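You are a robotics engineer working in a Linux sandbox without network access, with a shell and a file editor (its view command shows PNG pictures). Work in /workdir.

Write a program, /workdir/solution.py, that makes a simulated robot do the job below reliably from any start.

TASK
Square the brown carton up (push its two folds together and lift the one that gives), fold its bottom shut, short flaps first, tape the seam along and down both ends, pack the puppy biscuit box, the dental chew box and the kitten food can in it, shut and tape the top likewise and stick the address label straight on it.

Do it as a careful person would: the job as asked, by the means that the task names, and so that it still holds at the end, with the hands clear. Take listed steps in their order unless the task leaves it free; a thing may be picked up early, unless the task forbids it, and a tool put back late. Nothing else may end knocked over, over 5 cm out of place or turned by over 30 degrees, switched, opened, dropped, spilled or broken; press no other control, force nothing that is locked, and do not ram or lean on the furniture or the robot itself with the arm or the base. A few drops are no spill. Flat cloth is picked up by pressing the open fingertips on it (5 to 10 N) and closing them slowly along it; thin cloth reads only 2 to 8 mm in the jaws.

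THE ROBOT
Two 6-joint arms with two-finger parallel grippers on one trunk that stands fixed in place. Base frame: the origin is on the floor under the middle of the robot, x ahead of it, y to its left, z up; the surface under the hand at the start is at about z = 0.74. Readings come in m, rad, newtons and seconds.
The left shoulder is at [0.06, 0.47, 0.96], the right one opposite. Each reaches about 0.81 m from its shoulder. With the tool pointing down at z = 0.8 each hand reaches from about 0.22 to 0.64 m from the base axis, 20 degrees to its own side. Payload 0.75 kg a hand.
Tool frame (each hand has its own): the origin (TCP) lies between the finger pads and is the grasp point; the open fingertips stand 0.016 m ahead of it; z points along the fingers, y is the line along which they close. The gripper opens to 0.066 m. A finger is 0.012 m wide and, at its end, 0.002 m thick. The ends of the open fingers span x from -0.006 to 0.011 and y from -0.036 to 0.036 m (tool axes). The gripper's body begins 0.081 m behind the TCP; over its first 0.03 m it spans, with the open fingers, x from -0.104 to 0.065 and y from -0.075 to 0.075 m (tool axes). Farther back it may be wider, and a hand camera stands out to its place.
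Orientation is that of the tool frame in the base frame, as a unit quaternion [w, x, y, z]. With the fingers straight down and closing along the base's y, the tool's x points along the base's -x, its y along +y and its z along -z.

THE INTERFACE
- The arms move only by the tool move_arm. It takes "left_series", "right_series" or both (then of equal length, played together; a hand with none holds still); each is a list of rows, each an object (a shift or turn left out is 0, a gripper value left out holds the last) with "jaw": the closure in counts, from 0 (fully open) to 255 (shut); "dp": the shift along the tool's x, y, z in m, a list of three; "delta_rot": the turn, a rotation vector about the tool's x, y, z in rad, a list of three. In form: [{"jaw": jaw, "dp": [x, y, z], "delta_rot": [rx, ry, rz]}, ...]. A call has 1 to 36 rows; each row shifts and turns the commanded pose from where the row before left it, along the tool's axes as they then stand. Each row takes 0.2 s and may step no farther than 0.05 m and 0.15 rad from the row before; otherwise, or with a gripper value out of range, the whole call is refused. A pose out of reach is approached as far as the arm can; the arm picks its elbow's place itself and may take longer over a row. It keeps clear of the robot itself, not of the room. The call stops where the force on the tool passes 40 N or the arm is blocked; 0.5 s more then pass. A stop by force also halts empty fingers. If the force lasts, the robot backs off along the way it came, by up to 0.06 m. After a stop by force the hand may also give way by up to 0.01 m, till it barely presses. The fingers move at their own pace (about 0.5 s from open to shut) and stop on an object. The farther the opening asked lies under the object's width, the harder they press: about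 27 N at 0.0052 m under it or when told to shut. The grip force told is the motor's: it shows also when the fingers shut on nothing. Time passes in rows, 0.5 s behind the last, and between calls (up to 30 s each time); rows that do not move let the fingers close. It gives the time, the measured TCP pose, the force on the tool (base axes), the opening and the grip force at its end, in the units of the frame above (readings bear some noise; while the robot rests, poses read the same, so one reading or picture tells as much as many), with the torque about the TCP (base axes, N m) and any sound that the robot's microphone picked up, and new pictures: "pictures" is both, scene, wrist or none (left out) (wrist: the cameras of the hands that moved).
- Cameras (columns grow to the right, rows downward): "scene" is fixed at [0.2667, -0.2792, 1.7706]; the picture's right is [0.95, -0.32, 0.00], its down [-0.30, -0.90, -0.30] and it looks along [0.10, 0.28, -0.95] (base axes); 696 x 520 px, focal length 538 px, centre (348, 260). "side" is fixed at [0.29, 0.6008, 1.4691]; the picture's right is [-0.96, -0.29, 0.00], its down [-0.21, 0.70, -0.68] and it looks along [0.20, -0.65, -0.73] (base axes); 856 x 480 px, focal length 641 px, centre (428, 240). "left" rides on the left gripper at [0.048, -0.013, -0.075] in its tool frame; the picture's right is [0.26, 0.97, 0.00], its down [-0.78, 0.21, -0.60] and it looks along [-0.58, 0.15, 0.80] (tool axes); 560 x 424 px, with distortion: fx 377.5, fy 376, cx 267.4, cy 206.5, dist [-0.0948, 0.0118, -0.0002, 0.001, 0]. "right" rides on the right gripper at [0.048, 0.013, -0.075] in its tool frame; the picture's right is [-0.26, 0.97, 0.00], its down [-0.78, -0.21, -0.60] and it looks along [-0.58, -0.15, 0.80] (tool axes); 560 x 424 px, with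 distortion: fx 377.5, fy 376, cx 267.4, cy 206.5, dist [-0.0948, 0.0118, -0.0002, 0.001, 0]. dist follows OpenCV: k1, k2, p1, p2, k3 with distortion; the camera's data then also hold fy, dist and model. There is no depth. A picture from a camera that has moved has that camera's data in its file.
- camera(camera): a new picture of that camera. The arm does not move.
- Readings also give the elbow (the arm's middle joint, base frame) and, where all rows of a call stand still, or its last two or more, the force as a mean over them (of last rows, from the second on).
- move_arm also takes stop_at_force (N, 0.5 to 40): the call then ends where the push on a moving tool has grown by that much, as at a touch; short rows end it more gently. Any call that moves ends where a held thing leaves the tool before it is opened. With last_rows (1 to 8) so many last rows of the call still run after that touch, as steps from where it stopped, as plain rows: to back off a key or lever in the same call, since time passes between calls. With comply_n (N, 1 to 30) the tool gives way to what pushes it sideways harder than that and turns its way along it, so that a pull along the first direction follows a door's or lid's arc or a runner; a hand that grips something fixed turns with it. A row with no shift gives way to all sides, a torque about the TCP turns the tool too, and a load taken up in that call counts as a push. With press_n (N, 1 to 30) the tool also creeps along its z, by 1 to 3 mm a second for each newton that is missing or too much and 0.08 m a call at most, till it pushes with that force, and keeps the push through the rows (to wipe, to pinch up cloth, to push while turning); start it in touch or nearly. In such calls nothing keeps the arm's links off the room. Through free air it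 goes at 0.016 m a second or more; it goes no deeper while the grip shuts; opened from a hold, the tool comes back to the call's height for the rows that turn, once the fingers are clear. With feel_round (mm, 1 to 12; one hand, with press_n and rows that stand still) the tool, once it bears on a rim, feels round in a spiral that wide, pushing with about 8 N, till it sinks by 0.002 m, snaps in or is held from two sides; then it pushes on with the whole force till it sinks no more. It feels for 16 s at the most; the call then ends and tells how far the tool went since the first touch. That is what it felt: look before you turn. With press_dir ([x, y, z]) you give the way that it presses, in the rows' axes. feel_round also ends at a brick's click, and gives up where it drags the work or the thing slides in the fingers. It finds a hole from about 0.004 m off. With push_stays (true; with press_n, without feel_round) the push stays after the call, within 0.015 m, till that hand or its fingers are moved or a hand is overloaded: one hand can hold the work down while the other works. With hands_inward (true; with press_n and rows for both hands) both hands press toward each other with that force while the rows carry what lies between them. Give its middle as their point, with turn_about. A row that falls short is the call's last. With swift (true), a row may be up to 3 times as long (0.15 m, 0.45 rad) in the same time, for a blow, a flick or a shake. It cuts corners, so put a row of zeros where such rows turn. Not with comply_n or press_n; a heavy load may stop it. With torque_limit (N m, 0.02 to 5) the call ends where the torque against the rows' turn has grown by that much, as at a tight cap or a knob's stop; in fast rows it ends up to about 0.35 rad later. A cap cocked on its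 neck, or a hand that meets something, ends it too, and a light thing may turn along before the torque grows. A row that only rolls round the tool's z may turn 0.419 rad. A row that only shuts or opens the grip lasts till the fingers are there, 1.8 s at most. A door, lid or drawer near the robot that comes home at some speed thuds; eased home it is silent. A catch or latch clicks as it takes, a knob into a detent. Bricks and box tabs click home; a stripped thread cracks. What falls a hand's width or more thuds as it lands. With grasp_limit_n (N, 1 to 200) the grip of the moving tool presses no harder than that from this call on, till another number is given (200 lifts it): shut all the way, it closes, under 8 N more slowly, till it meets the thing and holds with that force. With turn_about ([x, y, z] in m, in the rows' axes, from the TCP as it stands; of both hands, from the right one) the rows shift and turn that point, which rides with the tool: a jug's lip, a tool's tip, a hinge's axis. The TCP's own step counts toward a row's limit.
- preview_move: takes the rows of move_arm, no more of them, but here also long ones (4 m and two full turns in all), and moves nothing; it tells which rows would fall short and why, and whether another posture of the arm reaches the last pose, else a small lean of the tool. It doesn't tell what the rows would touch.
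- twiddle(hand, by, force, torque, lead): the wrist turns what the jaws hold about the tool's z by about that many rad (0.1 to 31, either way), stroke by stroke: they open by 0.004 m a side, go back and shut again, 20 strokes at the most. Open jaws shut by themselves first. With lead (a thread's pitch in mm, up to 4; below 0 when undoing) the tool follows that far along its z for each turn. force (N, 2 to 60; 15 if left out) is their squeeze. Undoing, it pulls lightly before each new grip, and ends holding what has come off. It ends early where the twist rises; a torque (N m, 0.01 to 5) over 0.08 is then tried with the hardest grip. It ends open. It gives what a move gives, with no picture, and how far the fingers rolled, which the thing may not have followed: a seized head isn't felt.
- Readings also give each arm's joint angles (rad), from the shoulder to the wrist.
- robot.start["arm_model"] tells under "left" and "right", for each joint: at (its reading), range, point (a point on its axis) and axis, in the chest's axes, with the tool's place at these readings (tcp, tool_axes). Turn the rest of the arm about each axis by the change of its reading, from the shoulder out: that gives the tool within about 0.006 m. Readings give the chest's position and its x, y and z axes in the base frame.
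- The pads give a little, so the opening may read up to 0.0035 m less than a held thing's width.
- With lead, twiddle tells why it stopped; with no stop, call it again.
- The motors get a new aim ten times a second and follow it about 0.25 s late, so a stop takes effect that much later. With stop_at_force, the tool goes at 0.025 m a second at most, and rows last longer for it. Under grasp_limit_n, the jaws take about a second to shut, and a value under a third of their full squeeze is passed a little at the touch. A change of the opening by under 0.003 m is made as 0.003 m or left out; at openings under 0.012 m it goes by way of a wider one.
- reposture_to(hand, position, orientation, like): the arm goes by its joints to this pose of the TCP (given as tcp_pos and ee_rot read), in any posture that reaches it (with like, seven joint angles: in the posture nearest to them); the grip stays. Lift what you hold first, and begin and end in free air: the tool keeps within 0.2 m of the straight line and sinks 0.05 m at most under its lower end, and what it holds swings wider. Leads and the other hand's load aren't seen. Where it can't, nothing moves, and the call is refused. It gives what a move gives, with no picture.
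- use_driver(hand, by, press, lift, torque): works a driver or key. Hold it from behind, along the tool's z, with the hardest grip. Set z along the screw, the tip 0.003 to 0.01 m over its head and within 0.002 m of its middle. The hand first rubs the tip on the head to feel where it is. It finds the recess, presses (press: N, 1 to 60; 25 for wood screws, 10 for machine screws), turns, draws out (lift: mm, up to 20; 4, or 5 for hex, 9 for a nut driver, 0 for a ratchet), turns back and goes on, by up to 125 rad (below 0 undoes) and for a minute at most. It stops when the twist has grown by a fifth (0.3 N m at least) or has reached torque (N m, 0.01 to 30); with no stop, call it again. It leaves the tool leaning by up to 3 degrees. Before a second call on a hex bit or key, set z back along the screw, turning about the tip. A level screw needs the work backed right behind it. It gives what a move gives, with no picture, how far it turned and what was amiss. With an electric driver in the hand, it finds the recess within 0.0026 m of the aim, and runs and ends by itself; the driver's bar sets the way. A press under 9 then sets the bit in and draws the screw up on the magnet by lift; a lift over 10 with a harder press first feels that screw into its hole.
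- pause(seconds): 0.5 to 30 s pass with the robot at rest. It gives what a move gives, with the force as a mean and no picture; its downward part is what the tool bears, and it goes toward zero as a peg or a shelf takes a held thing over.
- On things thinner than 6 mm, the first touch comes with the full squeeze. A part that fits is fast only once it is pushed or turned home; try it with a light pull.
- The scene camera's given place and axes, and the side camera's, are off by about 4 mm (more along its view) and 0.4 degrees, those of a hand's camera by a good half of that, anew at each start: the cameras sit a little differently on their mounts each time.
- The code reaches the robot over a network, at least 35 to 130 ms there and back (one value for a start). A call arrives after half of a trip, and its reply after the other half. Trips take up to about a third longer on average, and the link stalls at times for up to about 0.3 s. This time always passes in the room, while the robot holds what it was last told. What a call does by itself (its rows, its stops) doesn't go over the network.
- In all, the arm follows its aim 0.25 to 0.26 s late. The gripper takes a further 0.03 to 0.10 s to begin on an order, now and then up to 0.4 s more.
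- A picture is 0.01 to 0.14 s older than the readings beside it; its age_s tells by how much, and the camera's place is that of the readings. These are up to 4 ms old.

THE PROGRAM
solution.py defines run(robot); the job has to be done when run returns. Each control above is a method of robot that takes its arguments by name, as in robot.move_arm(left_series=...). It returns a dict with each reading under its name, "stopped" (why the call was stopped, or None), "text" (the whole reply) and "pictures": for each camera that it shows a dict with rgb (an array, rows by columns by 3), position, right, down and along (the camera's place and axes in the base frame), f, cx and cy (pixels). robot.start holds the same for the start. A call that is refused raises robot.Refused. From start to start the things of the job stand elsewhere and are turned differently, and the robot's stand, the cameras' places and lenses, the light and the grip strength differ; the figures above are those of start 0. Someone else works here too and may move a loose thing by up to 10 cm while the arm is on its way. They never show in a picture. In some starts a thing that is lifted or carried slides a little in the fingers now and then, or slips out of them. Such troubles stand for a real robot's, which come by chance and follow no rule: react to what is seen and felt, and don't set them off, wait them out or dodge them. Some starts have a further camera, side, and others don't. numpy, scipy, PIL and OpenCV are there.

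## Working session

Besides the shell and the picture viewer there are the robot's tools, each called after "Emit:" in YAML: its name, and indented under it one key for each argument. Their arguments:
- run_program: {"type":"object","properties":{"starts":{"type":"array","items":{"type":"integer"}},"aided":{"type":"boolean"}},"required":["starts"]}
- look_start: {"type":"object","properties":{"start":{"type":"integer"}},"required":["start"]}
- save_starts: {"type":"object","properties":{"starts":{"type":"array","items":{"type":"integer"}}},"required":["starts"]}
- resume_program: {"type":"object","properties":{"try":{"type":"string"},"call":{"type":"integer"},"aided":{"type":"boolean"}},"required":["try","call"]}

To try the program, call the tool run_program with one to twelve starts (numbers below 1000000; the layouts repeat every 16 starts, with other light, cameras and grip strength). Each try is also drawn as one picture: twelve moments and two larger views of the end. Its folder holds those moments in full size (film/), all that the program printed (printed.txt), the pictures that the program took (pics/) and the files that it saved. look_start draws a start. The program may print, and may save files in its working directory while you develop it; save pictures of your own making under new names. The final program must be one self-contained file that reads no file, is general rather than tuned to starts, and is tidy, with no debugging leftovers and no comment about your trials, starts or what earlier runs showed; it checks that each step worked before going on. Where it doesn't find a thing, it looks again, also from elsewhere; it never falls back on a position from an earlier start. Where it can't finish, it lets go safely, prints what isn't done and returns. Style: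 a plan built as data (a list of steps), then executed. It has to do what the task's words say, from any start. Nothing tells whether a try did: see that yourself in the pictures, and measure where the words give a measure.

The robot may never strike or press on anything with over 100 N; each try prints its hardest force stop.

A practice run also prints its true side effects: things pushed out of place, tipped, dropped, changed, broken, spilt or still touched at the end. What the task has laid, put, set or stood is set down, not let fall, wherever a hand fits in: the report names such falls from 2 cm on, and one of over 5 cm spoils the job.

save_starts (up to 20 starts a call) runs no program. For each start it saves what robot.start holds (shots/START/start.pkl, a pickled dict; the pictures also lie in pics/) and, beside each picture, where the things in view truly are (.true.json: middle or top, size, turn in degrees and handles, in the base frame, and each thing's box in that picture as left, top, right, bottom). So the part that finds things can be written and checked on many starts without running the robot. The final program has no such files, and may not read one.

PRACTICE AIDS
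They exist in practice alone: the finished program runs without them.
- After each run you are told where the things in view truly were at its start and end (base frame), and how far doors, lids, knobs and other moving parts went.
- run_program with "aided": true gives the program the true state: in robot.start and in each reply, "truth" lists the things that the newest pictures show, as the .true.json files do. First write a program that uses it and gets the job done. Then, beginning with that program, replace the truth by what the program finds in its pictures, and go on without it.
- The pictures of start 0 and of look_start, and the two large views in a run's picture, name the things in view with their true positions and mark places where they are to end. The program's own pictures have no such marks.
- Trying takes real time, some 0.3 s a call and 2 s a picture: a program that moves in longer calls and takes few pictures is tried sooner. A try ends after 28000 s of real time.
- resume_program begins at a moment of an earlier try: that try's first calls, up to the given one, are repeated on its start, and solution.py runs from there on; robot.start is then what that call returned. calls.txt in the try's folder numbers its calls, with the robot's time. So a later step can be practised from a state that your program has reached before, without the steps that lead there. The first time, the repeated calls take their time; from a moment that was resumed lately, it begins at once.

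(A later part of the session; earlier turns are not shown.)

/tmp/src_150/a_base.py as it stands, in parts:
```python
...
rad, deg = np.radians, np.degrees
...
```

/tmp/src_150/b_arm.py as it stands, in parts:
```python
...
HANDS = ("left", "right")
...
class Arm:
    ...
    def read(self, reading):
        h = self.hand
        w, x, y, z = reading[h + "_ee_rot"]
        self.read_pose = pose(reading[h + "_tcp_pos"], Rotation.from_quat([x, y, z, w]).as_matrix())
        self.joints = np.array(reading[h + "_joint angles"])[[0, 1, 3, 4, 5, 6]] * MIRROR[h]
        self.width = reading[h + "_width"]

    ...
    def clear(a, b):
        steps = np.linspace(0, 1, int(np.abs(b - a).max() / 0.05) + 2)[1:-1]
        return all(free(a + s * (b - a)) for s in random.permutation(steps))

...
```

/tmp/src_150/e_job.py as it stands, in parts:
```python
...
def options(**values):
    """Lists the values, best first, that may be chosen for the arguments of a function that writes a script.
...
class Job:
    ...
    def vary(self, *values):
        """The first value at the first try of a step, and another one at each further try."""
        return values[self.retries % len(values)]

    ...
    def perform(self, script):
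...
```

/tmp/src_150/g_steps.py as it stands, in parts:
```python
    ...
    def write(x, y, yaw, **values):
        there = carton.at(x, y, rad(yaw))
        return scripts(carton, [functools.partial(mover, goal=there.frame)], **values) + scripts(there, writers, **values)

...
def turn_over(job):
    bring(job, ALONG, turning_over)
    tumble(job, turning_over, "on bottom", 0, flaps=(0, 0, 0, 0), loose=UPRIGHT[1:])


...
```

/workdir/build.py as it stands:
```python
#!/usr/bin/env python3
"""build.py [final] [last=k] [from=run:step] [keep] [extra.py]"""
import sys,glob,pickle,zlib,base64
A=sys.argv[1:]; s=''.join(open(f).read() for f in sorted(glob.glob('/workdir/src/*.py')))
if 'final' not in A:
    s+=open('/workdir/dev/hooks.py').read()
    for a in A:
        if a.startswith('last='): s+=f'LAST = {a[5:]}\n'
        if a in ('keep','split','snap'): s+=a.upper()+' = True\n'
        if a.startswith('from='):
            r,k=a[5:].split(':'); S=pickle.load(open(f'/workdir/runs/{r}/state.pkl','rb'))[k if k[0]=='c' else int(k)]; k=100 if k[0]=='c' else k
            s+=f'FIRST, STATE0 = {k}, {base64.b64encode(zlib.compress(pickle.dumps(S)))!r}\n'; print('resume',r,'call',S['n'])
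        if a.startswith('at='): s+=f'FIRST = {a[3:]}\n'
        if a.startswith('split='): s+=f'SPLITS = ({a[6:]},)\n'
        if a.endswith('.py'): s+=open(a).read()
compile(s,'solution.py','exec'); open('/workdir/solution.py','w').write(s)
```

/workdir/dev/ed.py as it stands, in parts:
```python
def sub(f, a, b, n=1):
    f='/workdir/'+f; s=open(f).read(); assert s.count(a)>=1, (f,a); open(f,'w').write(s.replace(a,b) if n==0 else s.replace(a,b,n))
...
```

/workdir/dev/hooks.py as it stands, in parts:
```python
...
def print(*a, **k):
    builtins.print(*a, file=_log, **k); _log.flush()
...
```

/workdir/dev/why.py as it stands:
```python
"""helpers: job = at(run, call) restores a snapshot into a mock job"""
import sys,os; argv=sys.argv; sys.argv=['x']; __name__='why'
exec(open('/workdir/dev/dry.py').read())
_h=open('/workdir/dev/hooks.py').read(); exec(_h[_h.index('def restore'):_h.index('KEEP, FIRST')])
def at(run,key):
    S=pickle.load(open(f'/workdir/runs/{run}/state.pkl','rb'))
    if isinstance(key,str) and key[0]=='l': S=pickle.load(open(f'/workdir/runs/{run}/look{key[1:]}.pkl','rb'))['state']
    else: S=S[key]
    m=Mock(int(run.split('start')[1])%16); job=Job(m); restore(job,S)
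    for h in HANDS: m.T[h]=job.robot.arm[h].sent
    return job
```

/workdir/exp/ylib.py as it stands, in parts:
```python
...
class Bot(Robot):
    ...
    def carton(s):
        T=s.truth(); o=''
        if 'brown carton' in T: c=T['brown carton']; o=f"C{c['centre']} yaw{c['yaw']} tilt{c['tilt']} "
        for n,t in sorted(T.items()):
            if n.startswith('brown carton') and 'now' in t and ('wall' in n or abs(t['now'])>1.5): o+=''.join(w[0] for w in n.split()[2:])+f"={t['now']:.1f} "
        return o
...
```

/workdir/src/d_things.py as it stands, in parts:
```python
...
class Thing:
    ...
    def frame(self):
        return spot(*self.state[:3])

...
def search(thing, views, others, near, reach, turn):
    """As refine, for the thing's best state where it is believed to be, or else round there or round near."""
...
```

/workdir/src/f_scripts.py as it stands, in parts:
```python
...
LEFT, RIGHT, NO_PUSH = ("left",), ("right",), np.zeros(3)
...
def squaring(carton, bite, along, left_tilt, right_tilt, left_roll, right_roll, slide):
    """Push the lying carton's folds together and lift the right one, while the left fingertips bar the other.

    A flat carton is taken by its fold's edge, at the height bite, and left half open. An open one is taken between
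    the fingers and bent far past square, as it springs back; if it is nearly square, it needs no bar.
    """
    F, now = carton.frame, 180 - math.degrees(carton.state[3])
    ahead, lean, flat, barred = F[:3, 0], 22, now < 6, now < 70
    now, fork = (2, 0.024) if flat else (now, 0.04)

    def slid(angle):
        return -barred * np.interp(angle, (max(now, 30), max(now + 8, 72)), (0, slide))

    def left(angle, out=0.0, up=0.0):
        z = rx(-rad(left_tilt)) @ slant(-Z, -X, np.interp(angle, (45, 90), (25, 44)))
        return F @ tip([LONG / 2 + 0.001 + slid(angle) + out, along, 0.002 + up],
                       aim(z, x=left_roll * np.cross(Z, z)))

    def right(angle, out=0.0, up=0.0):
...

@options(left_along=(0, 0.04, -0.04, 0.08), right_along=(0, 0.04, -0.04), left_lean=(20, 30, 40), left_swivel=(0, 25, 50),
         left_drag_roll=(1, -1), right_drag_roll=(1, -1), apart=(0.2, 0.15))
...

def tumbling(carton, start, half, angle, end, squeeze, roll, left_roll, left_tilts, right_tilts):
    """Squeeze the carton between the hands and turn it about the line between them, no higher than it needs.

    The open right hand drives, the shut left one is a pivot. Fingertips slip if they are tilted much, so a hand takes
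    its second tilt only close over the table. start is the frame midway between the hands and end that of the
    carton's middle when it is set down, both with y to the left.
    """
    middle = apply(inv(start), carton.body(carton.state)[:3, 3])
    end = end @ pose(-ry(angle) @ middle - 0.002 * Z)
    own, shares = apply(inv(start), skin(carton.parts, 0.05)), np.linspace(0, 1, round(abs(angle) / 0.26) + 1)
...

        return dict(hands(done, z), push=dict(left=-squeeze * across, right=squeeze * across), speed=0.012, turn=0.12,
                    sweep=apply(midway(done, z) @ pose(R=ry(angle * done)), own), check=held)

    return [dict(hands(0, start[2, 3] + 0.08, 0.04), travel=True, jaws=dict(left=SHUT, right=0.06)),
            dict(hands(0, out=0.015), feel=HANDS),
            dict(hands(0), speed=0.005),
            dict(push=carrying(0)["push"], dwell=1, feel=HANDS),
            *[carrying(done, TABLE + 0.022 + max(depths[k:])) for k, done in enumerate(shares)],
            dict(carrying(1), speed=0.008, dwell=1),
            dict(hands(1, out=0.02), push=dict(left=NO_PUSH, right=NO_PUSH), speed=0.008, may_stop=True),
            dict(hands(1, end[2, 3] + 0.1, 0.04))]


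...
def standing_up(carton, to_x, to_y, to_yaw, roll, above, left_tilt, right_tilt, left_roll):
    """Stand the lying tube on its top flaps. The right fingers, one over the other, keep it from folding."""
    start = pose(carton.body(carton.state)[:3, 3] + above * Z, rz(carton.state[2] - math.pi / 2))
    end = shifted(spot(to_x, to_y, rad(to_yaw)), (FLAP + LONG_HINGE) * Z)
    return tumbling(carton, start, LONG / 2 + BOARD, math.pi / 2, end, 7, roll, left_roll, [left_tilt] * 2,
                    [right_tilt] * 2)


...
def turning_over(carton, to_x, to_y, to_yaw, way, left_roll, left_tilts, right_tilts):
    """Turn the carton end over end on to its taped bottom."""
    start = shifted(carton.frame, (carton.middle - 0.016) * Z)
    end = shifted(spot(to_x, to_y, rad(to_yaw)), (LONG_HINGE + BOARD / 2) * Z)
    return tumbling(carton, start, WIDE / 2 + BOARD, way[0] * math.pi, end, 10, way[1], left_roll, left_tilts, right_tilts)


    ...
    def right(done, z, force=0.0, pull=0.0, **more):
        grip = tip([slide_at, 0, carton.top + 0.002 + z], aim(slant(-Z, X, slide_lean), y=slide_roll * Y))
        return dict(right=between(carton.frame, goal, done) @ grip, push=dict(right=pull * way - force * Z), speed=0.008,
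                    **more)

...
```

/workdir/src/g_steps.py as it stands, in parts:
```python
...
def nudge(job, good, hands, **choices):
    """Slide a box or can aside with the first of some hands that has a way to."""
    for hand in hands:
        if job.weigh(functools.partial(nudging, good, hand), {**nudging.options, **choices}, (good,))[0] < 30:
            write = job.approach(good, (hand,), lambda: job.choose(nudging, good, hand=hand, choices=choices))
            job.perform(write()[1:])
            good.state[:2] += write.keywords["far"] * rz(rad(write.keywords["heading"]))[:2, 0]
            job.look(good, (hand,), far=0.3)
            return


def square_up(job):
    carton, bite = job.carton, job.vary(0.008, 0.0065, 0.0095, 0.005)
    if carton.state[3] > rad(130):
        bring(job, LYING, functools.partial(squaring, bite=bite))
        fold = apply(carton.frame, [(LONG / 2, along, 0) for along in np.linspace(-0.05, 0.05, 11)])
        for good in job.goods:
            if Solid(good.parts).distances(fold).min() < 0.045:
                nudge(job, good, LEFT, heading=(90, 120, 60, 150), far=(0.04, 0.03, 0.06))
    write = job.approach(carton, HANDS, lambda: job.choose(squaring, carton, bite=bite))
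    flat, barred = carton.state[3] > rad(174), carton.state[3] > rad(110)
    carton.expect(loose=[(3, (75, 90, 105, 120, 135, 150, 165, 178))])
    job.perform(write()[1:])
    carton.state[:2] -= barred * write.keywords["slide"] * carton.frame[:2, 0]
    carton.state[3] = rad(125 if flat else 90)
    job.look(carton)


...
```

```bash
cd /workdir; python3 - <<'E'
import glob,re,collections
C=collections.Counter(); rows=[]
for r in sorted(glob.glob('runs/1[3-5]*')):
    try: t=open(r+'/log.txt').read()
    except: continue
    if 'STEP 1 ' not in t or int(r[5:8])<136: continue
    s=t.split('STEP 1 ')[1].split('STEP 2 ')[0]; seq=[]
    for k,part in enumerate(s.split('CHECK FAILED')):
        m=re.findall(r'plan squaring [\d.]+ ?(.*)',part)
        if not m or ' w24' not in part and ' w23' not in part: continue
        if not re.search(r'r\[\d+,-\d+,7[67]\d\] m\S+ F\S+ w2[34]',part): continue
        o='tilt' if 'tilts' in part else 'slip' if 'slipped' in part else 'stop' if 'was stopped' in part else 'ok'
        rt=re.search(r'right_tilt:(\S+)',m[-1]); seq.append((k,o,rt[1] if rt else '0')); C[(k%4,o)]+=1; C[('rt',rt[1] if rt else '0',o)]+=1
    if any(o!='ok' for _,o,_ in seq): print(r[5:],seq)
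print(sorted(C.items(),key=str))
E
sed -n 17,40p runs/150_start420/log.txt | cut -c1-200; sed -n '/def feel/,/^    def [a-z]/p' src/b_arm.py | head -24; sed -n '/    def move/,/    def anchor/p' src/b_arm.py
```

```text
136_start1 [(0, 'tilt', '15'), (1, 'slip', '15'), (2, 'ok', '15')]
136_start100 [(0, 'slip', '25'), (1, 'stop', '15'), (2, 'ok', '25')]
136_start106 [(0, 'stop', '25'), (1, 'stop', '25'), (2, 'ok', '15')]
136_start108 [(0, 'slip', '25'), (1, 'stop', '25'), (2, 'ok', '25')]
136_start114 [(1, 'slip', '15'), (2, 'slip', '0'), (3, 'ok', '0')]
136_start115 [(0, 'slip', '25'), (1, 'ok', '15')]
136_start34 [(0, 'slip', '15'), (1, 'slip', '15'), (2, 'ok', '0')]
141_start201 [(0, 'stop', '25'), (1, 'stop', '15'), (2, 'ok', '25')]
141_start210 [(0, 'slip', '0'), (1, 'slip', '15'), (2, 'ok', '15')]
149_start403 [(0, 'tilt', '-15')]
149_start409 [(0, 'stop', '25'), (1, 'tilt', '15'), (2, 'ok', '25')]
150_start417 [(0, 'tilt', '15'), (1, 'stop', '15')]
150_start420 [(0, 'stop', '25'), (1, 'ok', '0')]
[(('rt', '-15', 'ok'), 1), (('rt', '-15', 'tilt'), 1), (('rt', '0', 'ok'), 20), (('rt', '0', 'slip'), 2), (('rt', '15', 'ok'), 26), (('rt', '15', 'slip'), 5), (('rt', '15', 'stop'), 3), (('rt', '15', 'tilt'), 3), (('rt', '25', 'ok'), 8), (('rt', '25', 'slip'), 3), (('rt', '25', 'stop'), 6), ((0, 'ok'), 44), ((0, 'slip'), 5), ((0, 'stop'), 4), ((0, 'tilt'), 3), ((1, 'ok'), 2), ((1, 'slip'), 4), ((1, 'stop'), 5), ((1, 'tilt'), 1), ((2, 'ok'), 8), ((2, 'slip'), 1), ((3, 'ok'), 1)]
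  plan squaring 3.6 along:0.035 right_tilt:25 left_roll:-1 slide:0.09
  see[42] brown carton q0.62/1 [410,-13] [103,178,0,0,0,0] err[4,-1,0] -0.6 | C[406,-12,742] y-76 t0 wall=2.0 
   .[43] l[345,110,762] m[-1,0,0] F[0,-1,2] w0 r[442,-305,772] m[1,-1,0] F[1,0,1] w24 C[406,-12,742] y-76 t0 wall=2.0  
   .[44] l[345,110,741] m[-1,1,-1] F[-3,5,8] w0 r[446,-322,749] m[-5,4,0] F[-10,-4,16] w23 C[406,-12,742] y-76 t0 wall=2.0  
   .[45] l[345,110,741] m[0,2,-1] F[-4,5,9] w0 r[446,-322,749] m[-4,4,0] F[-15,-2,20] w22 C[406,-12,742] y-76 t0 wall=2.0  
   .[46] l[348,97,742] m[1,4,-2] F[-7,19,9] w0 r[439,-292,752] m[9,-17,-1] F[4,-14,-2] w22 C[412,-6,742] y-77 t0 wall=2.0  
   TXT 47 stopped in row 4 (right hand): the arm was blocked; the commanded pose is now the measured one
   .[47] l[351,100,741] m[0,0,0] F[0,1,3] w0 r[448,-311,751] m[0,0,0] F[0,-2,0] w24 C[413,-7,742] y-77 t0 wall=2.2  
Trouble, trying to square the carton up: a move was stopped (stopped in row 4 (right hand): the arm was blocked; the commanded pose is now the measured one).
   .[48]  C[414,-10,742] y-78 t0 wall=2.0  
   .[49]  C[414,-10,743] y-78 t0 wall=2.0  
   .[50] l[348,112,788] m[3,-4,9] F[0,0,-3] w0 r[439,-324,826] m[3,2,8] F[0,0,-2] w24 C[408,-1,779] y-80 t9 wall=2.0  
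  see[52] brown carton q0.58/1 [384,-9] [106,178,0,0,0,0] err[-16,-6,-25] 5.9 | C[408,-1,779] y-80 t9 wall=2.0 
  see[59] brown carton q0.70/3 [403,-44] [99,178,0,0,0,0] err[3,-2,0] -0.0 | C[400,-43,742] y-81 t0 wall=2.0 
  CHECK FAILED
  plan scripts 2.8 along:0.035 left_tilt:-15 left_roll:-1 slide:0.05
  plan squaring 2.8 along:0.035 left_tilt:-15 left_roll:-1 slide:0.05
  see[62] brown carton q0.63/1 [404,-45] [99,178,0,0,0,0] err[4,-2,0] 0.1 | C[400,-43,742] y-81 t0 wall=2.0 
   .[63] l[348,82,762] m[-1,1,-1] F[0,2,1] w0 r[416,-338,771] m[0,-1,0] F[1,1,2] w24 C[400,-43,742] y-81 t0 wall=2.0  thud
   .[64] l[348,82,741] m[0,1,0] F[-4,2,5] w0 r[419,-355,745] m[-3,2,1] F[-8,0,12] w24 C[400,-43,742] y-81 t0 wall=2.0  
   .[65] l[348,82,741] m[0,1,0] F[-6,8,11] w0 r[419,-355,745] m[-3,2,1] F[-9,-1,12] w23 C[400,-43,742] y-81 t0 wall=2.0  
   .[66] l[351,69,742] m[1,-1,-1] F[-5,11,1] w0 r[414,-326,751] m[5,0,3] F[4,-7,-2] w25 C[401,-46,742] y-80 t0 wall=2.0  
   .[67] l[351,69,742] m[4,-2,-1] F[-6,20,0] w0 r[414,-326,751] m[5,-1,2] F[6,-19,-2] w27 C[402,-47,742] y-81 t0 wall=2.0  
   .[68] l[351,69,742] m[5,-4,1] F[-8,24,1] w0 r[414,-324,769] m[3,-1,2] F[5,-22,-1] w27 C[404,-48,743] y-81 t0 wall=8  
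    def feel(self, steering=0.7):
        """From now on allow for where the surface truly is along the push, and steer against the miss across it."""
        way = self.push / max(np.linalg.norm(self.push), 1e-9)
        steered = self.offset - steering * self.miss
        self.offset = np.clip(steered + way * (way @ (self.miss - steered)), -0.015, 0.015)

    def skin(self, q):
    def move(self, *legs, may_stop=False):
        """Carry out legs (see lay_out) in one sweep. Returns whether they ran to their end."""
        stations = {hand: [(arm.goal, arm.push, arm.opening)] for hand, arm in self.arm.items()}
        for leg in legs:
            lay_out(stations, **leg)
        commands, ends = zip(*(self.arm[hand].follow(stations[hand][1:]) for hand in HANDS))
        stopped = self.play(commands)
        for (hand, arm), end in zip(self.arm.items(), ends):
            if not stopped:
                arm.goal, arm.q, arm.way, arm.push = end
                continue
            arm.sent, arm.anchored = arm.read_pose, False
            if any(hand in leg or hand in leg.get("push", ()) for leg in legs):
                arm.stay()
        if stopped and not may_stop:
            raise Failure(f"a move was stopped ({stopped})")
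        return not stopped

    def play(self, commands):
        """Send both hands' commanded poses and openings as rows. Returns why they were stopped, or None."""
        rows = [[(arm.sent, arm.opening) for arm in self.arm.values()]]
        for row in zip(*commands):
            pairs = [(A, B, opening) for (A, _), (B, opening) in zip(rows[-1], row)]
            pieces = math.ceil(max(max(d / 0.049, a / 0.148, 1) for d, a in [gap(A, B) for A, B, _ in pairs]))
            rows += [[(between(A, B, (k + 1) / pieces), opening) for A, B, opening in pairs] for k in range(pieces)]
        for first in range(0, len(rows) - 1, 36):
            series = {}
            for arm, own in zip(self.arm.values(), zip(*rows[first:first + 37])):
                steps = [(inv(A) @ B, opening) for (A, _), (B, opening) in zip(own, own[1:])]
                series[arm.hand + "_series"] = [
                    {"jaw": round(255 * (1 - opening / OPEN)), "dp": D[:3, 3].round(7).tolist(),
                     "delta_rot": rotvec(D[:3, :3]).round(7).tolist()} for D, opening in steps]
                arm.sent, arm.opening = own[-1]
            reading = self.call("move_arm", grasp_limit_n=self.grip_limit, **series)
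            if reading["stopped"] or "approached as far" in reading["text"]:
                return reading["stopped"] or "out of reach"
        return None

    def anchor(self, hand):
```

```bash
cd /workdir && python3 - <<'E'
import sys; sys.path.insert(0,'dev')
from ed import *
sub(G,'job.vary(0.008, 0.0065, 0.0095, 0.005)','job.vary(0.008, 0.009, 0.008, 0.0095, 0.0065)')
sub(F,'''    now, fork = (2, 0.024) if flat else (now, 0.04)
''','''    now, fork = (2, 0.024) if flat else (now, 0.04)
    bite += 0.003 * math.sin(rad(abs(right_tilt)))
''')
sub(G,'''    job.perform(write()[1:])
    carton.state[:2] -= barred''','''    try:
        job.perform(write()[1:])
    except Failure:
        job.perform(parting(carton))
        raise
    carton.state[:2] -= barred''')
sub(F,'''@options(left_along=(0, 0.04''','''def parting(carton):
    """Draw the hands off the lying carton's folds, as a fingertip under one would lift it."""
    ahead = carton.frame[:3, 0]
    return [dict(left=0.01 * ahead, right=-0.022 * ahead, push=dict.fromkeys(HANDS, NO_PUSH), speed=0.006, dwell=2,
                 may_stop=True)]


@options(left_along=(0, 0.04''')
sub(F,'''def tumbling(carton, start, half, angle, end, squeeze, roll,''','''def tumbling(carton, start, half, angle, end, squeeze, room, roll,''')
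sub(F,'''no higher than it needs.''','''with some room under it.''')
sub(F,'TABLE + 0.022 + max(depths[k:])','TABLE + room + max(depths[k:])')
sub(F,'''math.pi / 2, end, 7, roll, left_roll, [left_tilt] * 2,''','''math.pi / 2, end, 7, 0.022, roll, left_roll, [left_tilt] * 2,''')
sub(F,'''end, 10, way[1], left_roll, left_tilts, right_tilts)''','''end, 11, 0.036, way[1], left_roll, left_tilts,
                    right_tilts)''')
E
sed -n '/^def lay_out/,/^class Robot/p' src/b_arm.py | head -40
cat > dev/w2.py <<'E'
exec(open('/workdir/dev/why.py').read())
for run in sys.argv[1:] or argv[1:]:
    job=at(run,6); OUT.clear()
    try: turn_over(job)
    except Failure as e: print('FAIL',e)
    print(run,[o[:60] for o in OUT],re.findall(r'plan turning_over (\S+)',open(f'/workdir/runs/{run}/log.txt').read()),flush=True)
job=at('150_start417','c69'); a=job.robot.right.goal.copy(); job.perform(parting(job.carton)); print((job.robot.right.goal-a)[:3,3])
E
sed -i '1a import re' dev/w2.py
(timeout 100 python3 dev/w2.py 150_start419 150_start400 150_start412 150_start415 & timeout 100 python3 dev/w2.py 150_start418 150_start420 149_start406 149_start410; wait) 2>&1 | cut -c1-220; awk 'length>125{print FILENAME":"FNR}' src/*.py
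```

```text
def lay_out(stations, left=(), right=(), push=None, jaws=None, speed=0.025, turn=0.1, dwell=0):
    """Add a leg to the hands' stations, one for each row.

    The hands go together through their poses, at a speed and a turn per row, and then rest for some rows.
    push gives a hand the force (N) that it is to exert from now on, jaws its opening (m).
    """
    paths = {hand: path_from(stations[hand][-1][0], poses) for hand, poses in zip(HANDS, (left, right))}
    count = max(2, *map(len, paths.values())) + dwell
    paths = {hand: path + path[-1:] * (count - len(path)) for hand, path in paths.items()}
    pushes = {hand: (way[-1][1], np.asarray((push or {}).get(hand, way[-1][1]), float))
              for hand, way in stations.items()}
    openings = {hand: (jaws or {}).get(hand, way[-1][2]) for hand, way in stations.items()}
    for k in range(count - 1):
        rows = max(max(d / speed, a / turn) for d, a in [gap(path[k], path[k + 1]) for path in paths.values()])
        if k == 0:
            rows = max(rows, *(np.linalg.norm(b - a) / 3 for a, b in pushes.values()))
        rows = max(1, math.ceil(rows - 1e-4))
        for s, (hand, (a, b)) in itertools.product(np.arange(1, rows + 1) / rows, pushes.items()):
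            stations[hand].append((between(paths[hand][k], paths[hand][k + 1], s), b if k else a + s * (b - a),
                                   openings[hand]))


class Robot:
150_start419 ['scripts=0.6(5s)', 'turning_over=0.6(5s)'] ['0.6']
150_start418 ['scripts=1.1(7s)', 'turning_over=1.1(7s)'] ['0.4']
150_start400 ['scripts=0.5', 'turning_over=0.5'] ['0.5']
150_start420 ['scripts=0.9', 'turning_over=0.9'] ['0.9']
150_start412 ['scripts=0.3(3s)', 'turning_over=0.3(3s)'] ['0.3']
149_start406 ['scripts=0.5(4s)', 'turning_over=0.5(4s)'] ['0.5']
150_start415 ['scripts=0.6(4s)', 'turning_over=0.6(4s)'] ['0.6']
[-0.    -0.022  0.   ]
149_start410 ['scripts=11070.9(8s)[to_x:0.42 to_y:-0.22 to_yaw:10 way:(-1, ', 'write=0.3(9s)', 'sliding=0.0', 'scripts=0.8(7s)', 'turning_over=0.8(8s)'] ['0.5']
[-0.    -0.022  0.   ]
```

```bash
cd /workdir && ./build.py final && python3 -c "import solution; print(len(solution.PLAN))" && grep -c "" solution.py && grep -n "open(\|pickle\|truth" solution.py; rm -rf /tmp/src_151; cp -r src /tmp/src_151; cp solution.py /tmp/final_151.py
```

```text
15
2480
```

Emit:
run_program:
  starts: [433,435,436,437,438,439,440,441,442,443,444,446]

```text
start 433: the program ran to its end; ended at 1135 s after 509 calls; force stops 0; side effects: none; picture: runs/151_start433/film.png
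truly, at the start (base frame, m): brown carton middle [0.46, -0.113, 0.742], turned -90.0 degrees; puppy biscuit box middle [0.481, 0.086, 0.759], turned 70.0 degrees; brown carton inside top [0.415, -0.113, 0.828], turned -90.0 degrees; dental chew box middle [0.313, 0.223, 0.756], turned 93.0 degrees; kitten food can middle [0.317, 0.087, 0.759], turned 77.0 degrees; address label middle [0.575, 0.147, 0.815], turned -90.0 degrees; brown carton left bottom flap middle [0.37, -0.077, 0.749], turned to 0.0 degrees (shut 90.0, open 0.0); brown carton front bottom flap middle [0.366, -0.113, 0.742], turned to 0.0 degrees (shut 90.0, open 0.0); brown carton back bottom flap middle [0.366, -0.282, 0.752], turned to 0.0 degrees (shut 90.0, open 0.0); brown carton left wall middle [0.46, -0.077, 0.749], turned to 2.0 degrees (shut 90.0, open 0.0); orange ball middle [0.327, 0.301, 0.762], turned -90.0 degrees; blue ball middle [0.389, 0.301, 0.762], turned -90.0 degrees; brown carton right bottom flap middle [0.37, -0.318, 0.745], turned to -0.0 degrees (shut 90.0, open 0.0); brown carton back wall middle [0.46, -0.282, 0.752], turned to 178.0 degrees (shut 90.0, open 0.0); green ball middle [0.327, 0.363, 0.762], turned -90.0 degrees; ball stand middle [0.358, 0.332, 0.744], turned -90.0 degrees
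truly, at the end (base frame, m): brown carton middle [0.363, -0.214, 0.792], turned 156.0 degrees; address label middle [0.417, -0.097, 0.845], turned -115.0 degrees; brown carton front top flap middle [0.38, -0.175, 0.843], turned to 90.1 degrees (shut 90.0, open 0.0); brown carton right top flap middle [0.325, -0.102, 0.839], turned to 90.0 degrees (shut 90.0, open 0.0); brown carton back top flap middle [0.414, -0.094, 0.843], turned to 90.3 degrees (shut 90.0, open 0.0); brown carton left top flap middle [0.469, -0.166, 0.839], turned to 90.0 degrees (shut 90.0, open 0.0); brown carton right wall middle [0.286, -0.085, 0.792], turned to 89.4 degrees (shut 90.0, open 0.0); brown carton back wall middle [0.431, -0.054, 0.792], turned to 90.6 degrees (shut 90.0, open 0.0); brown carton left wall middle [0.509, -0.183, 0.792], turned to 89.4 degrees (shut 90.0, open 0.0); brown carton back bottom flap middle [0.414, -0.094, 0.742], turned to 90.0 degrees (shut 90.0, open 0.0); label feeder middle [0.601, 0.147, 0.777], turned -90.0 degrees; orange ball middle [0.327, 0.301, 0.762], turned -90.0 degrees; blue ball middle [0.389, 0.301, 0.762], turned -90.0 degrees; thumb nut middle [0.47, 0.27, 0.747], turned -90.0 degrees; pompom teaser middle [0.56, 0.267, 0.778], turned -90.0 degrees
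truly, parts that move: brown carton left bottom flap turns from 90 (shut) to 0 (open) degrees: 0 at the start, 0 to 138.3 on the way, 89.7 at the end; brown carton front bottom flap turns from 90 (shut) to 0 (open) degrees: 0 at the start, -0.4 to 90.3 on the way, 90 at the end; brown carton back bottom flap turns from 90 (shut) to 0 (open) degrees: 0 at the start, 0 to 90.3 on the way, 90 at the end; brown carton left wall turns from 90 (shut) to 0 (open) degrees: 2 at the start, 2 to 132 on the way, 89.4 at the end; brown carton right bottom flap turns from 90 (shut) to 0 (open) degrees: -0 at the start, -0 to 137.4 on the way, 89.7 at the end; brown carton back wall turns from 90 (shut) to 0 (open) degrees: 178 at the start, 48 to 178 on the way, 90.6 at the end; brown carton right wall turns from 90 (shut) to 0 (open) degrees: 2 at the start, 2 to 132 on the way, 89.4 at the end; brown carton right top flap turns from 90 (shut) to 0 (open) degrees: -0 at the start, -0 to 127.8 on the way, 90 at the end
The carton is packed, taped and labelled.

start 435: the program ran to its end; ended at 1112 s after 512 calls; force stops 0; side effects: none; picture: runs/151_start435/film.png
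truly, at the start (base frame, m): brown carton middle [0.373, -0.189, 0.742], turned -88.0 degrees; puppy biscuit box middle [0.408, 0.07, 0.759], turned -117.0 degrees; brown carton inside top [0.328, -0.191, 0.828], turned -88.0 degrees; dental chew box middle [0.319, 0.175, 0.756], turned -173.0 degrees; kitten food can middle [0.293, 0.07, 0.759], turned -81.0 degrees; address label middle [0.544, 0.124, 0.815], turned -95.0 degrees; brown carton back wall middle [0.38, -0.359, 0.752], turned to 178.0 degrees (shut 90.0, open 0.0); brown carton back top flap middle [0.474, -0.355, 0.752], turned to 0.0 degrees (shut 90.0, open 0.0); blue ball middle [0.339, 0.251, 0.762], turned -90.0 degrees; orange ball middle [0.277, 0.251, 0.762], turned -90.0 degrees; brown carton front top flap middle [0.466, -0.185, 0.742], turned to 0.0 degrees (shut 90.0, open 0.0); thumb nut middle [0.42, 0.221, 0.747], turned -90.0 degrees; brown carton left wall middle [0.371, -0.154, 0.749], turned to 2.0 degrees (shut 90.0, open 0.0); brown carton left top flap middle [0.461, -0.15, 0.749], turned to 0.0 degrees (shut 90.0, open 0.0); brown carton back bottom flap middle [0.286, -0.363, 0.752], turned to 0.0 degrees (shut 90.0, open 0.0); pompom teaser middle [0.51, 0.217, 0.778], turned -90.0 degrees
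truly, at the end (base frame, m): brown carton middle [0.345, -0.187, 0.792], turned 149.0 degrees; address label middle [0.399, -0.07, 0.845], turned -120.0 degrees; brown carton front top flap middle [0.368, -0.15, 0.843], turned to 90.1 degrees (shut 90.0, open 0.0); brown carton right top flap middle [0.322, -0.07, 0.839], turned to 90.0 degrees (shut 90.0, open 0.0); brown carton back top flap middle [0.41, -0.073, 0.843], turned to 90.3 degrees (shut 90.0, open 0.0); brown carton left top flap middle [0.456, -0.153, 0.839], turned to 90.0 degrees (shut 90.0, open 0.0); brown carton back wall middle [0.432, -0.036, 0.792], turned to 91.2 degrees (shut 90.0, open 0.0); brown carton right wall middle [0.284, -0.048, 0.792], turned to 88.8 degrees (shut 90.0, open 0.0); brown carton left wall middle [0.493, -0.174, 0.792], turned to 88.8 degrees (shut 90.0, open 0.0); brown carton right bottom flap middle [0.322, -0.07, 0.745], turned to 89.7 degrees (shut 90.0, open 0.0); label feeder middle [0.57, 0.121, 0.777], turned -95.0 degrees; blue ball middle [0.339, 0.251, 0.762], turned -90.0 degrees; thumb nut middle [0.42, 0.221, 0.747], turned -90.0 degrees; pompom teaser middle [0.51, 0.217, 0.778], turned -90.0 degrees; orange ball middle [0.277, 0.251, 0.762], turned -90.0 degrees; ball stand middle [0.308, 0.283, 0.744], turned -90.0 degrees
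truly, parts that move: brown carton back wall turns from 90 (shut) to 0 (open) degrees: 178 at the start, 48.7 to 178 on the way, 91.2 at the end; brown carton back top flap turns from 90 (shut) to 0 (open) degrees: 0 at the start, -0.6 to 90.3 on the way, 90.3 at the end; brown carton front top flap turns from 90 (shut) to 0 (open) degrees: 0 at the start, -0.5 to 90.3 on the way, 90.1 at the end; brown carton left wall turns from 90 (shut) to 0 (open) degrees: 2 at the start, 2 to 131.3 on the way, 88.8 at the end; brown carton left top flap turns from 90 (shut) to 0 (open) degrees: 0 at the start, 0 to 131.6 on the way, 90 at the end; brown carton back bottom flap turns from 90 (shut) to 0 (open) degrees: 0 at the start, 0 to 90.3 on the way, 90 at the end; brown carton left bottom flap turns from 90 (shut) to 0 (open) degrees: 0 at the start, 0 to 137 on the way, 89.7 at the end; brown carton front bottom flap turns from 90 (shut) to 0 (open) degrees: 0 at the start, -0.1 to 90.3 on the way, 90 at the end
The carton is packed, taped and labelled.

start 436: the program ran to its end; ended at 1188 s after 521 calls; force stops 0; side effects: none; picture: runs/151_start436/film.png
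truly, at the start (base frame, m): brown carton middle [0.493, -0.005, 0.742], turned -84.0 degrees; puppy biscuit box middle [0.467, 0.215, 0.759], turned -90.0 degrees; brown carton inside top [0.449, -0.009, 0.828], turned -84.0 degrees; dental chew box middle [0.362, 0.3, 0.756], turned -76.0 degrees; kitten food can middle [0.325, 0.179, 0.759], turned -85.0 degrees; address label middle [0.555, 0.2, 0.815], turned -87.0 degrees; brown carton front bottom flap middle [0.4, -0.015, 0.742], turned to 0.0 degrees (shut 90.0, open 0.0); brown carton back bottom flap middle [0.417, -0.183, 0.752], turned to 0.0 degrees (shut 90.0, open 0.0); brown carton left bottom flap middle [0.4, 0.021, 0.749], turned to 0.0 degrees (shut 90.0, open 0.0); brown carton back wall middle [0.511, -0.174, 0.752], turned to 178.0 degrees (shut 90.0, open 0.0); brown carton left wall middle [0.489, 0.03, 0.749], turned to 2.0 degrees (shut 90.0, open 0.0); blue ball middle [0.389, 0.401, 0.762], turned -90.0 degrees; orange ball middle [0.327, 0.401, 0.762], turned -90.0 degrees; thumb nut middle [0.47, 0.37, 0.747], turned -90.0 degrees; pompom teaser middle [0.56, 0.367, 0.778], turned -90.0 degrees; yellow ball middle [0.389, 0.463, 0.762], turned -90.0 degrees
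truly, at the end (base frame, m): brown carton middle [0.367, -0.211, 0.792], turned 157.0 degrees; address label middle [0.412, -0.089, 0.845], turned -113.0 degrees; brown carton front top flap middle [0.384, -0.172, 0.843], turned to 90.1 degrees (shut 90.0, open 0.0); brown carton right top flap middle [0.328, -0.099, 0.839], turned to 90.0 degrees (shut 90.0, open 0.0); brown carton back top flap middle [0.415, -0.09, 0.843], turned to 90.3 degrees (shut 90.0, open 0.0); brown carton left top flap middle [0.472, -0.162, 0.839], turned to 90.0 degrees (shut 90.0, open 0.0); brown carton right wall middle [0.287, -0.083, 0.792], turned to 88.7 degrees (shut 90.0, open 0.0); brown carton back wall middle [0.432, -0.05, 0.792], turned to 91.3 degrees (shut 90.0, open 0.0); brown carton left wall middle [0.512, -0.178, 0.792], turned to 88.7 degrees (shut 90.0, open 0.0); red tape gun middle [0.473, -0.403, 0.769], turned 22.0 degrees; label feeder middle [0.581, 0.202, 0.777], turned -87.0 degrees
truly, parts that move: brown carton front bottom flap turns from 90 (shut) to 0 (open) degrees: 0 at the start, 0 to 90.3 on the way, 90 at the end; brown carton back bottom flap turns from 90 (shut) to 0 (open) degrees: 0 at the start, 0 to 90.3 on the way, 90 at the end; brown carton left bottom flap turns from 90 (shut) to 0 (open) degrees: 0 at the start, 0 to 137.4 on the way, 89.7 at the end; brown carton back wall turns from 90 (shut) to 0 (open) degrees: 178 at the start, 46.2 to 178 on the way, 91.3 at the end; brown carton left wall turns from 90 (shut) to 0 (open) degrees: 2 at the start, 2 to 133.8 on the way, 88.7 at the end; brown carton right wall turns from 90 (shut) to 0 (open) degrees: 2 at the start, 2 to 133.8 on the way, 88.7 at the end; brown carton right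 bottom flap turns from 90 (shut) to 0 (open) degrees: -0 at the start, -0 to 137.6 on the way, 89.7 at the end; brown carton back top flap turns from 90 (shut) to 0 (open) degrees: 0 at the start, -0.5 to 90.3 on the way, 90.3 at the end
The carton is packed, taped and labelled.

start 437: the program ran to its end; ended at 1140 s after 533 calls; force stops 0; side effects: none; picture: runs/151_start437/film.png
truly, at the start (base frame, m): brown carton middle [0.46, -0.113, 0.742], turned -90.0 degrees; puppy biscuit box middle [0.464, 0.168, 0.759], turned -101.0 degrees; brown carton inside top [0.415, -0.113, 0.828], turned -90.0 degrees; dental chew box middle [0.31, 0.194, 0.756], turned 70.0 degrees; kitten food can middle [0.343, 0.049, 0.759], turned 113.0 degrees; address label middle [0.575, 0.147, 0.815], turned -90.0 degrees; brown carton front bottom flap middle [0.366, -0.113, 0.742], turned to 0.0 degrees (shut 90.0, open 0.0); brown carton left bottom flap middle [0.37, -0.077, 0.749], turned to 0.0 degrees (shut 90.0, open 0.0); brown carton back bottom flap middle [0.366, -0.282, 0.752], turned to 0.0 degrees (shut 90.0, open 0.0); brown carton left wall middle [0.46, -0.077, 0.749], turned to 2.0 degrees (shut 90.0, open 0.0); brown carton back wall middle [0.46, -0.282, 0.752], turned to 178.0 degrees (shut 90.0, open 0.0); brown carton front top flap middle [0.554, -0.113, 0.742], turned to 0.0 degrees (shut 90.0, open 0.0); brown carton left top flap middle [0.55, -0.077, 0.749], turned to 0.0 degrees (shut 90.0, open 0.0); brown carton back top flap middle [0.554, -0.282, 0.752], turned to 0.0 degrees (shut 90.0, open 0.0); orange ball middle [0.327, 0.301, 0.762], turned -90.0 degrees; blue ball middle [0.389, 0.301, 0.762], turned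 -90.0 degrees
truly, at the end (base frame, m): brown carton middle [0.365, -0.212, 0.792], turned 156.0 degrees; address label middle [0.414, -0.093, 0.845], turned -114.0 degrees; brown carton front top flap middle [0.383, -0.172, 0.843], turned to 90.1 degrees (shut 90.0, open 0.0); brown carton right top flap middle [0.327, -0.099, 0.839], turned to 90.0 degrees (shut 90.0, open 0.0); brown carton back top flap middle [0.415, -0.091, 0.843], turned to 90.3 degrees (shut 90.0, open 0.0); brown carton left top flap middle [0.471, -0.164, 0.839], turned to 90.0 degrees (shut 90.0, open 0.0); brown carton right wall middle [0.287, -0.082, 0.792], turned to 88.8 degrees (shut 90.0, open 0.0); brown carton back wall middle [0.432, -0.052, 0.792], turned to 91.2 degrees (shut 90.0, open 0.0); brown carton left wall middle [0.51, -0.181, 0.792], turned to 88.8 degrees (shut 90.0, open 0.0); label feeder middle [0.601, 0.147, 0.777], turned -90.0 degrees; orange ball middle [0.327, 0.301, 0.762], turned -90.0 degrees; blue ball middle [0.389, 0.301, 0.762], turned -90.0 degrees; thumb nut middle [0.47, 0.27, 0.747], turned -90.0 degrees; pompom teaser middle [0.56, 0.267, 0.778], turned -90.0 degrees
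truly, parts that move: brown carton front bottom flap turns from 90 (shut) to 0 (open) degrees: 0 at the start, 0 to 90.3 on the way, 90 at the end; brown carton left bottom flap turns from 90 (shut) to 0 (open) degrees: 0 at the start, 0 to 137.9 on the way, 89.7 at the end; brown carton back bottom flap turns from 90 (shut) to 0 (open) degrees: 0 at the start, 0 to 90.3 on the way, 90 at the end; brown carton left wall turns from 90 (shut) to 0 (open) degrees: 2 at the start, 2 to 133.7 on the way, 88.8 at the end; brown carton back wall turns from 90 (shut) to 0 (open) degrees: 178 at the start, 46.3 to 178 on the way, 91.2 at the end; brown carton front top flap turns from 90 (shut) to 0 (open) degrees: 0 at the start, -0.8 to 90.3 on the way, 90.1 at the end; brown carton left top flap turns from 90 (shut) to 0 (open) degrees: 0 at the start, 0 to 131.2 on the way, 90 at the end; brown carton back top flap turns from 90 (shut) to 0 (open) degrees: 0 at the start, -1.1 to 90.3 on the way, 90.3 at the end
Trouble, trying to pack the puppy biscuit box: something is in the way of the puppy biscuit box.
The carton is packed, taped and labelled.

start 438: the program ran to its end; ended at 1164 s after 510 calls; force stops 0; side effects: none; picture: runs/151_start438/film.png
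truly, at the start (base frame, m): brown carton middle [0.372, -0.172, 0.742], turned -92.0 degrees; puppy biscuit box middle [0.402, 0.034, 0.759], turned -146.0 degrees; brown carton inside top [0.327, -0.17, 0.828], turned -92.0 degrees; dental chew box middle [0.351, 0.153, 0.756], turned 117.0 degrees; kitten food can middle [0.289, 0.048, 0.759], turned -75.0 degrees; address label middle [0.529, 0.061, 0.815], turned -82.0 degrees; blue ball middle [0.339, 0.251, 0.762], turned -90.0 degrees; orange ball middle [0.277, 0.251, 0.762], turned -90.0 degrees; brown carton left wall middle [0.373, -0.137, 0.749], turned to 2.0 degrees (shut 90.0, open 0.0); thumb nut middle [0.42, 0.22, 0.747], turned -90.0 degrees; brown carton left bottom flap middle [0.283, -0.133, 0.749], turned to 0.0 degrees (shut 90.0, open 0.0); brown carton front bottom flap middle [0.278, -0.168, 0.742], turned to 0.0 degrees (shut 90.0, open 0.0); brown carton back wall middle [0.366, -0.342, 0.752], turned to 178.0 degrees (shut 90.0, open 0.0); brown carton left top flap middle [0.463, -0.14, 0.749], turned to 0.0 degrees (shut 90.0, open 0.0); brown carton front top flap middle [0.466, -0.175, 0.742], turned to 0.0 degrees (shut 90.0, open 0.0); pompom teaser middle [0.51, 0.217, 0.778], turned -90.0 degrees
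truly, at the end (base frame, m): brown carton middle [0.344, -0.207, 0.792], turned 153.0 degrees; address label middle [0.399, -0.084, 0.845], turned -117.0 degrees; brown carton front top flap middle [0.364, -0.169, 0.843], turned to 90.1 degrees (shut 90.0, open 0.0); brown carton right top flap middle [0.312, -0.092, 0.839], turned to 90.0 degrees (shut 90.0, open 0.0); brown carton back top flap middle [0.4, -0.089, 0.843], turned to 90.3 degrees (shut 90.0, open 0.0); brown carton left top flap middle [0.452, -0.165, 0.839], turned to 90.0 degrees (shut 90.0, open 0.0); brown carton back wall middle [0.42, -0.051, 0.792], turned to 91.3 degrees (shut 90.0, open 0.0); brown carton right wall middle [0.274, -0.074, 0.792], turned to 88.7 degrees (shut 90.0, open 0.0); brown carton left wall middle [0.491, -0.184, 0.792], turned to 88.7 degrees (shut 90.0, open 0.0); brown carton right bottom flap middle [0.312, -0.092, 0.745], turned to 89.7 degrees (shut 90.0, open 0.0); label feeder middle [0.555, 0.065, 0.777], turned -82.0 degrees; thumb nut middle [0.42, 0.22, 0.747], turned -90.0 degrees; blue ball middle [0.339, 0.251, 0.762], turned -90.0 degrees; pompom teaser middle [0.51, 0.217, 0.778], turned -90.0 degrees; orange ball middle [0.277, 0.251, 0.762], turned -90.0 degrees; ball stand middle [0.308, 0.282, 0.744], turned -90.0 degrees
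truly, parts that move: brown carton left wall turns from 90 (shut) to 0 (open) degrees: 2 at the start, 2 to 134.1 on the way, 88.7 at the end; brown carton left bottom flap turns from 90 (shut) to 0 (open) degrees: 0 at the start, 0 to 137.7 on the way, 89.7 at the end; brown carton front bottom flap turns from 90 (shut) to 0 (open) degrees: 0 at the start, 0 to 90.3 on the way, 90 at the end; brown carton back wall turns from 90 (shut) to 0 (open) degrees: 178 at the start, 45.9 to 178 on the way, 91.3 at the end; brown carton left top flap turns from 90 (shut) to 0 (open) degrees: 0 at the start, 0 to 131.4 on the way, 90 at the end; brown carton front top flap turns from 90 (shut) to 0 (open) degrees: 0 at the start, -1.5 to 90.3 on the way, 90.1 at the end; brown carton back top flap turns from 90 (shut) to 0 (open) degrees: 0 at the start, -1 to 90.3 on the way, 90.3 at the end; brown carton back bottom flap turns from 90 (shut) to 0 (open) degrees: 0 at the start, 0 to 90.3 on the way, 90 at the end
The carton is packed, taped and labelled.

start 439: the program ran to its end; ended at 1066 s after 502 calls; force stops 0; side effects: none; picture: runs/151_start439/film.png
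truly, at the start (base frame, m): brown carton middle [0.444, -0.113, 0.742], turned -96.0 degrees; puppy biscuit box middle [0.48, 0.149, 0.759], turned 88.0 degrees; brown carton inside top [0.4, -0.109, 0.828], turned -96.0 degrees; dental chew box middle [0.335, 0.221, 0.756], turned 1.0 degrees; kitten food can middle [0.356, 0.087, 0.759], turned 114.0 degrees; address label middle [0.595, 0.13, 0.815], turned -105.0 degrees; orange ball middle [0.327, 0.301, 0.762], turned -90.0 degrees; blue ball middle [0.389, 0.301, 0.762], turned -90.0 degrees; brown carton front bottom flap middle [0.351, -0.104, 0.742], turned to 0.0 degrees (shut 90.0, open 0.0); brown carton left bottom flap middle [0.358, -0.069, 0.749], turned to 0.0 degrees (shut 90.0, open 0.0); thumb nut middle [0.47, 0.27, 0.747], turned -90.0 degrees; brown carton back bottom flap middle [0.335, -0.273, 0.752], turned to 0.0 degrees (shut 90.0, open 0.0); ball stand middle [0.358, 0.332, 0.744], turned -90.0 degrees; green ball middle [0.327, 0.363, 0.762], turned -90.0 degrees; yellow ball middle [0.389, 0.363, 0.762], turned -90.0 degrees; brown carton left wall middle [0.448, -0.078, 0.749], turned to 2.0 degrees (shut 90.0, open 0.0)
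truly, at the end (base frame, m): brown carton middle [0.366, -0.206, 0.793], turned 154.0 degrees; address label middle [0.424, -0.08, 0.845], turned -115.0 degrees; brown carton front top flap middle [0.385, -0.167, 0.843], turned to 90.1 degrees (shut 90.0, open 0.0); brown carton right top flap middle [0.333, -0.092, 0.839], turned to 90.0 degrees (shut 90.0, open 0.0); brown carton back top flap middle [0.421, -0.087, 0.843], turned to 90.3 degrees (shut 90.0, open 0.0); brown carton left top flap middle [0.473, -0.162, 0.839], turned to 90.0 degrees (shut 90.0, open 0.0); brown carton right wall middle [0.294, -0.074, 0.792], turned to 88.8 degrees (shut 90.0, open 0.0); brown carton back wall middle [0.44, -0.049, 0.792], turned to 91.2 degrees (shut 90.0, open 0.0); brown carton left wall middle [0.513, -0.181, 0.792], turned to 88.8 degrees (shut 90.0, open 0.0); brown carton back bottom flap middle [0.421, -0.087, 0.742], turned to 90.0 degrees (shut 90.0, open 0.0); label feeder middle [0.62, 0.123, 0.777], turned -106.0 degrees; orange ball middle [0.327, 0.301, 0.762], turned -90.0 degrees; blue ball middle [0.389, 0.301, 0.762], turned -90.0 degrees; thumb nut middle [0.47, 0.27, 0.747], turned -90.0 degrees; pompom teaser middle [0.56, 0.267, 0.778], turned -90.0 degrees; ball stand middle [0.358, 0.332, 0.744], turned -90.0 degrees
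truly, parts that move: brown carton front bottom flap turns from 90 (shut) to 0 (open) degrees: 0 at the start, 0 to 90.3 on the way, 90 at the end; brown carton left bottom flap turns from 90 (shut) to 0 (open) degrees: 0 at the start, 0 to 137.4 on the way, 89.7 at the end; brown carton back bottom flap turns from 90 (shut) to 0 (open) degrees: 0 at the start, 0 to 90.3 on the way, 90 at the end; brown carton left wall turns from 90 (shut) to 0 (open) degrees: 2 at the start, 2 to 135 on the way, 88.8 at the end; brown carton right bottom flap turns from 90 (shut) to 0 (open) degrees: -0 at the start, -0 to 137.6 on the way, 89.7 at the end; brown carton back wall turns from 90 (shut) to 0 (open) degrees: 178 at the start, 45 to 178 on the way, 91.2 at the end; brown carton right wall turns from 90 (shut) to 0 (open) degrees: 2 at the start, 2 to 135 on the way, 88.8 at the end; brown carton right top flap turns from 90 (shut) to 0 (open) degrees: -0 at the start, -0 to 127.8 on the way, 90 at the end
The carton is packed, taped and labelled.

start 440: the program ran to its end; ended at 1226 s after 585 calls; force stops 0; side effects: none; picture: runs/151_start440/film.png
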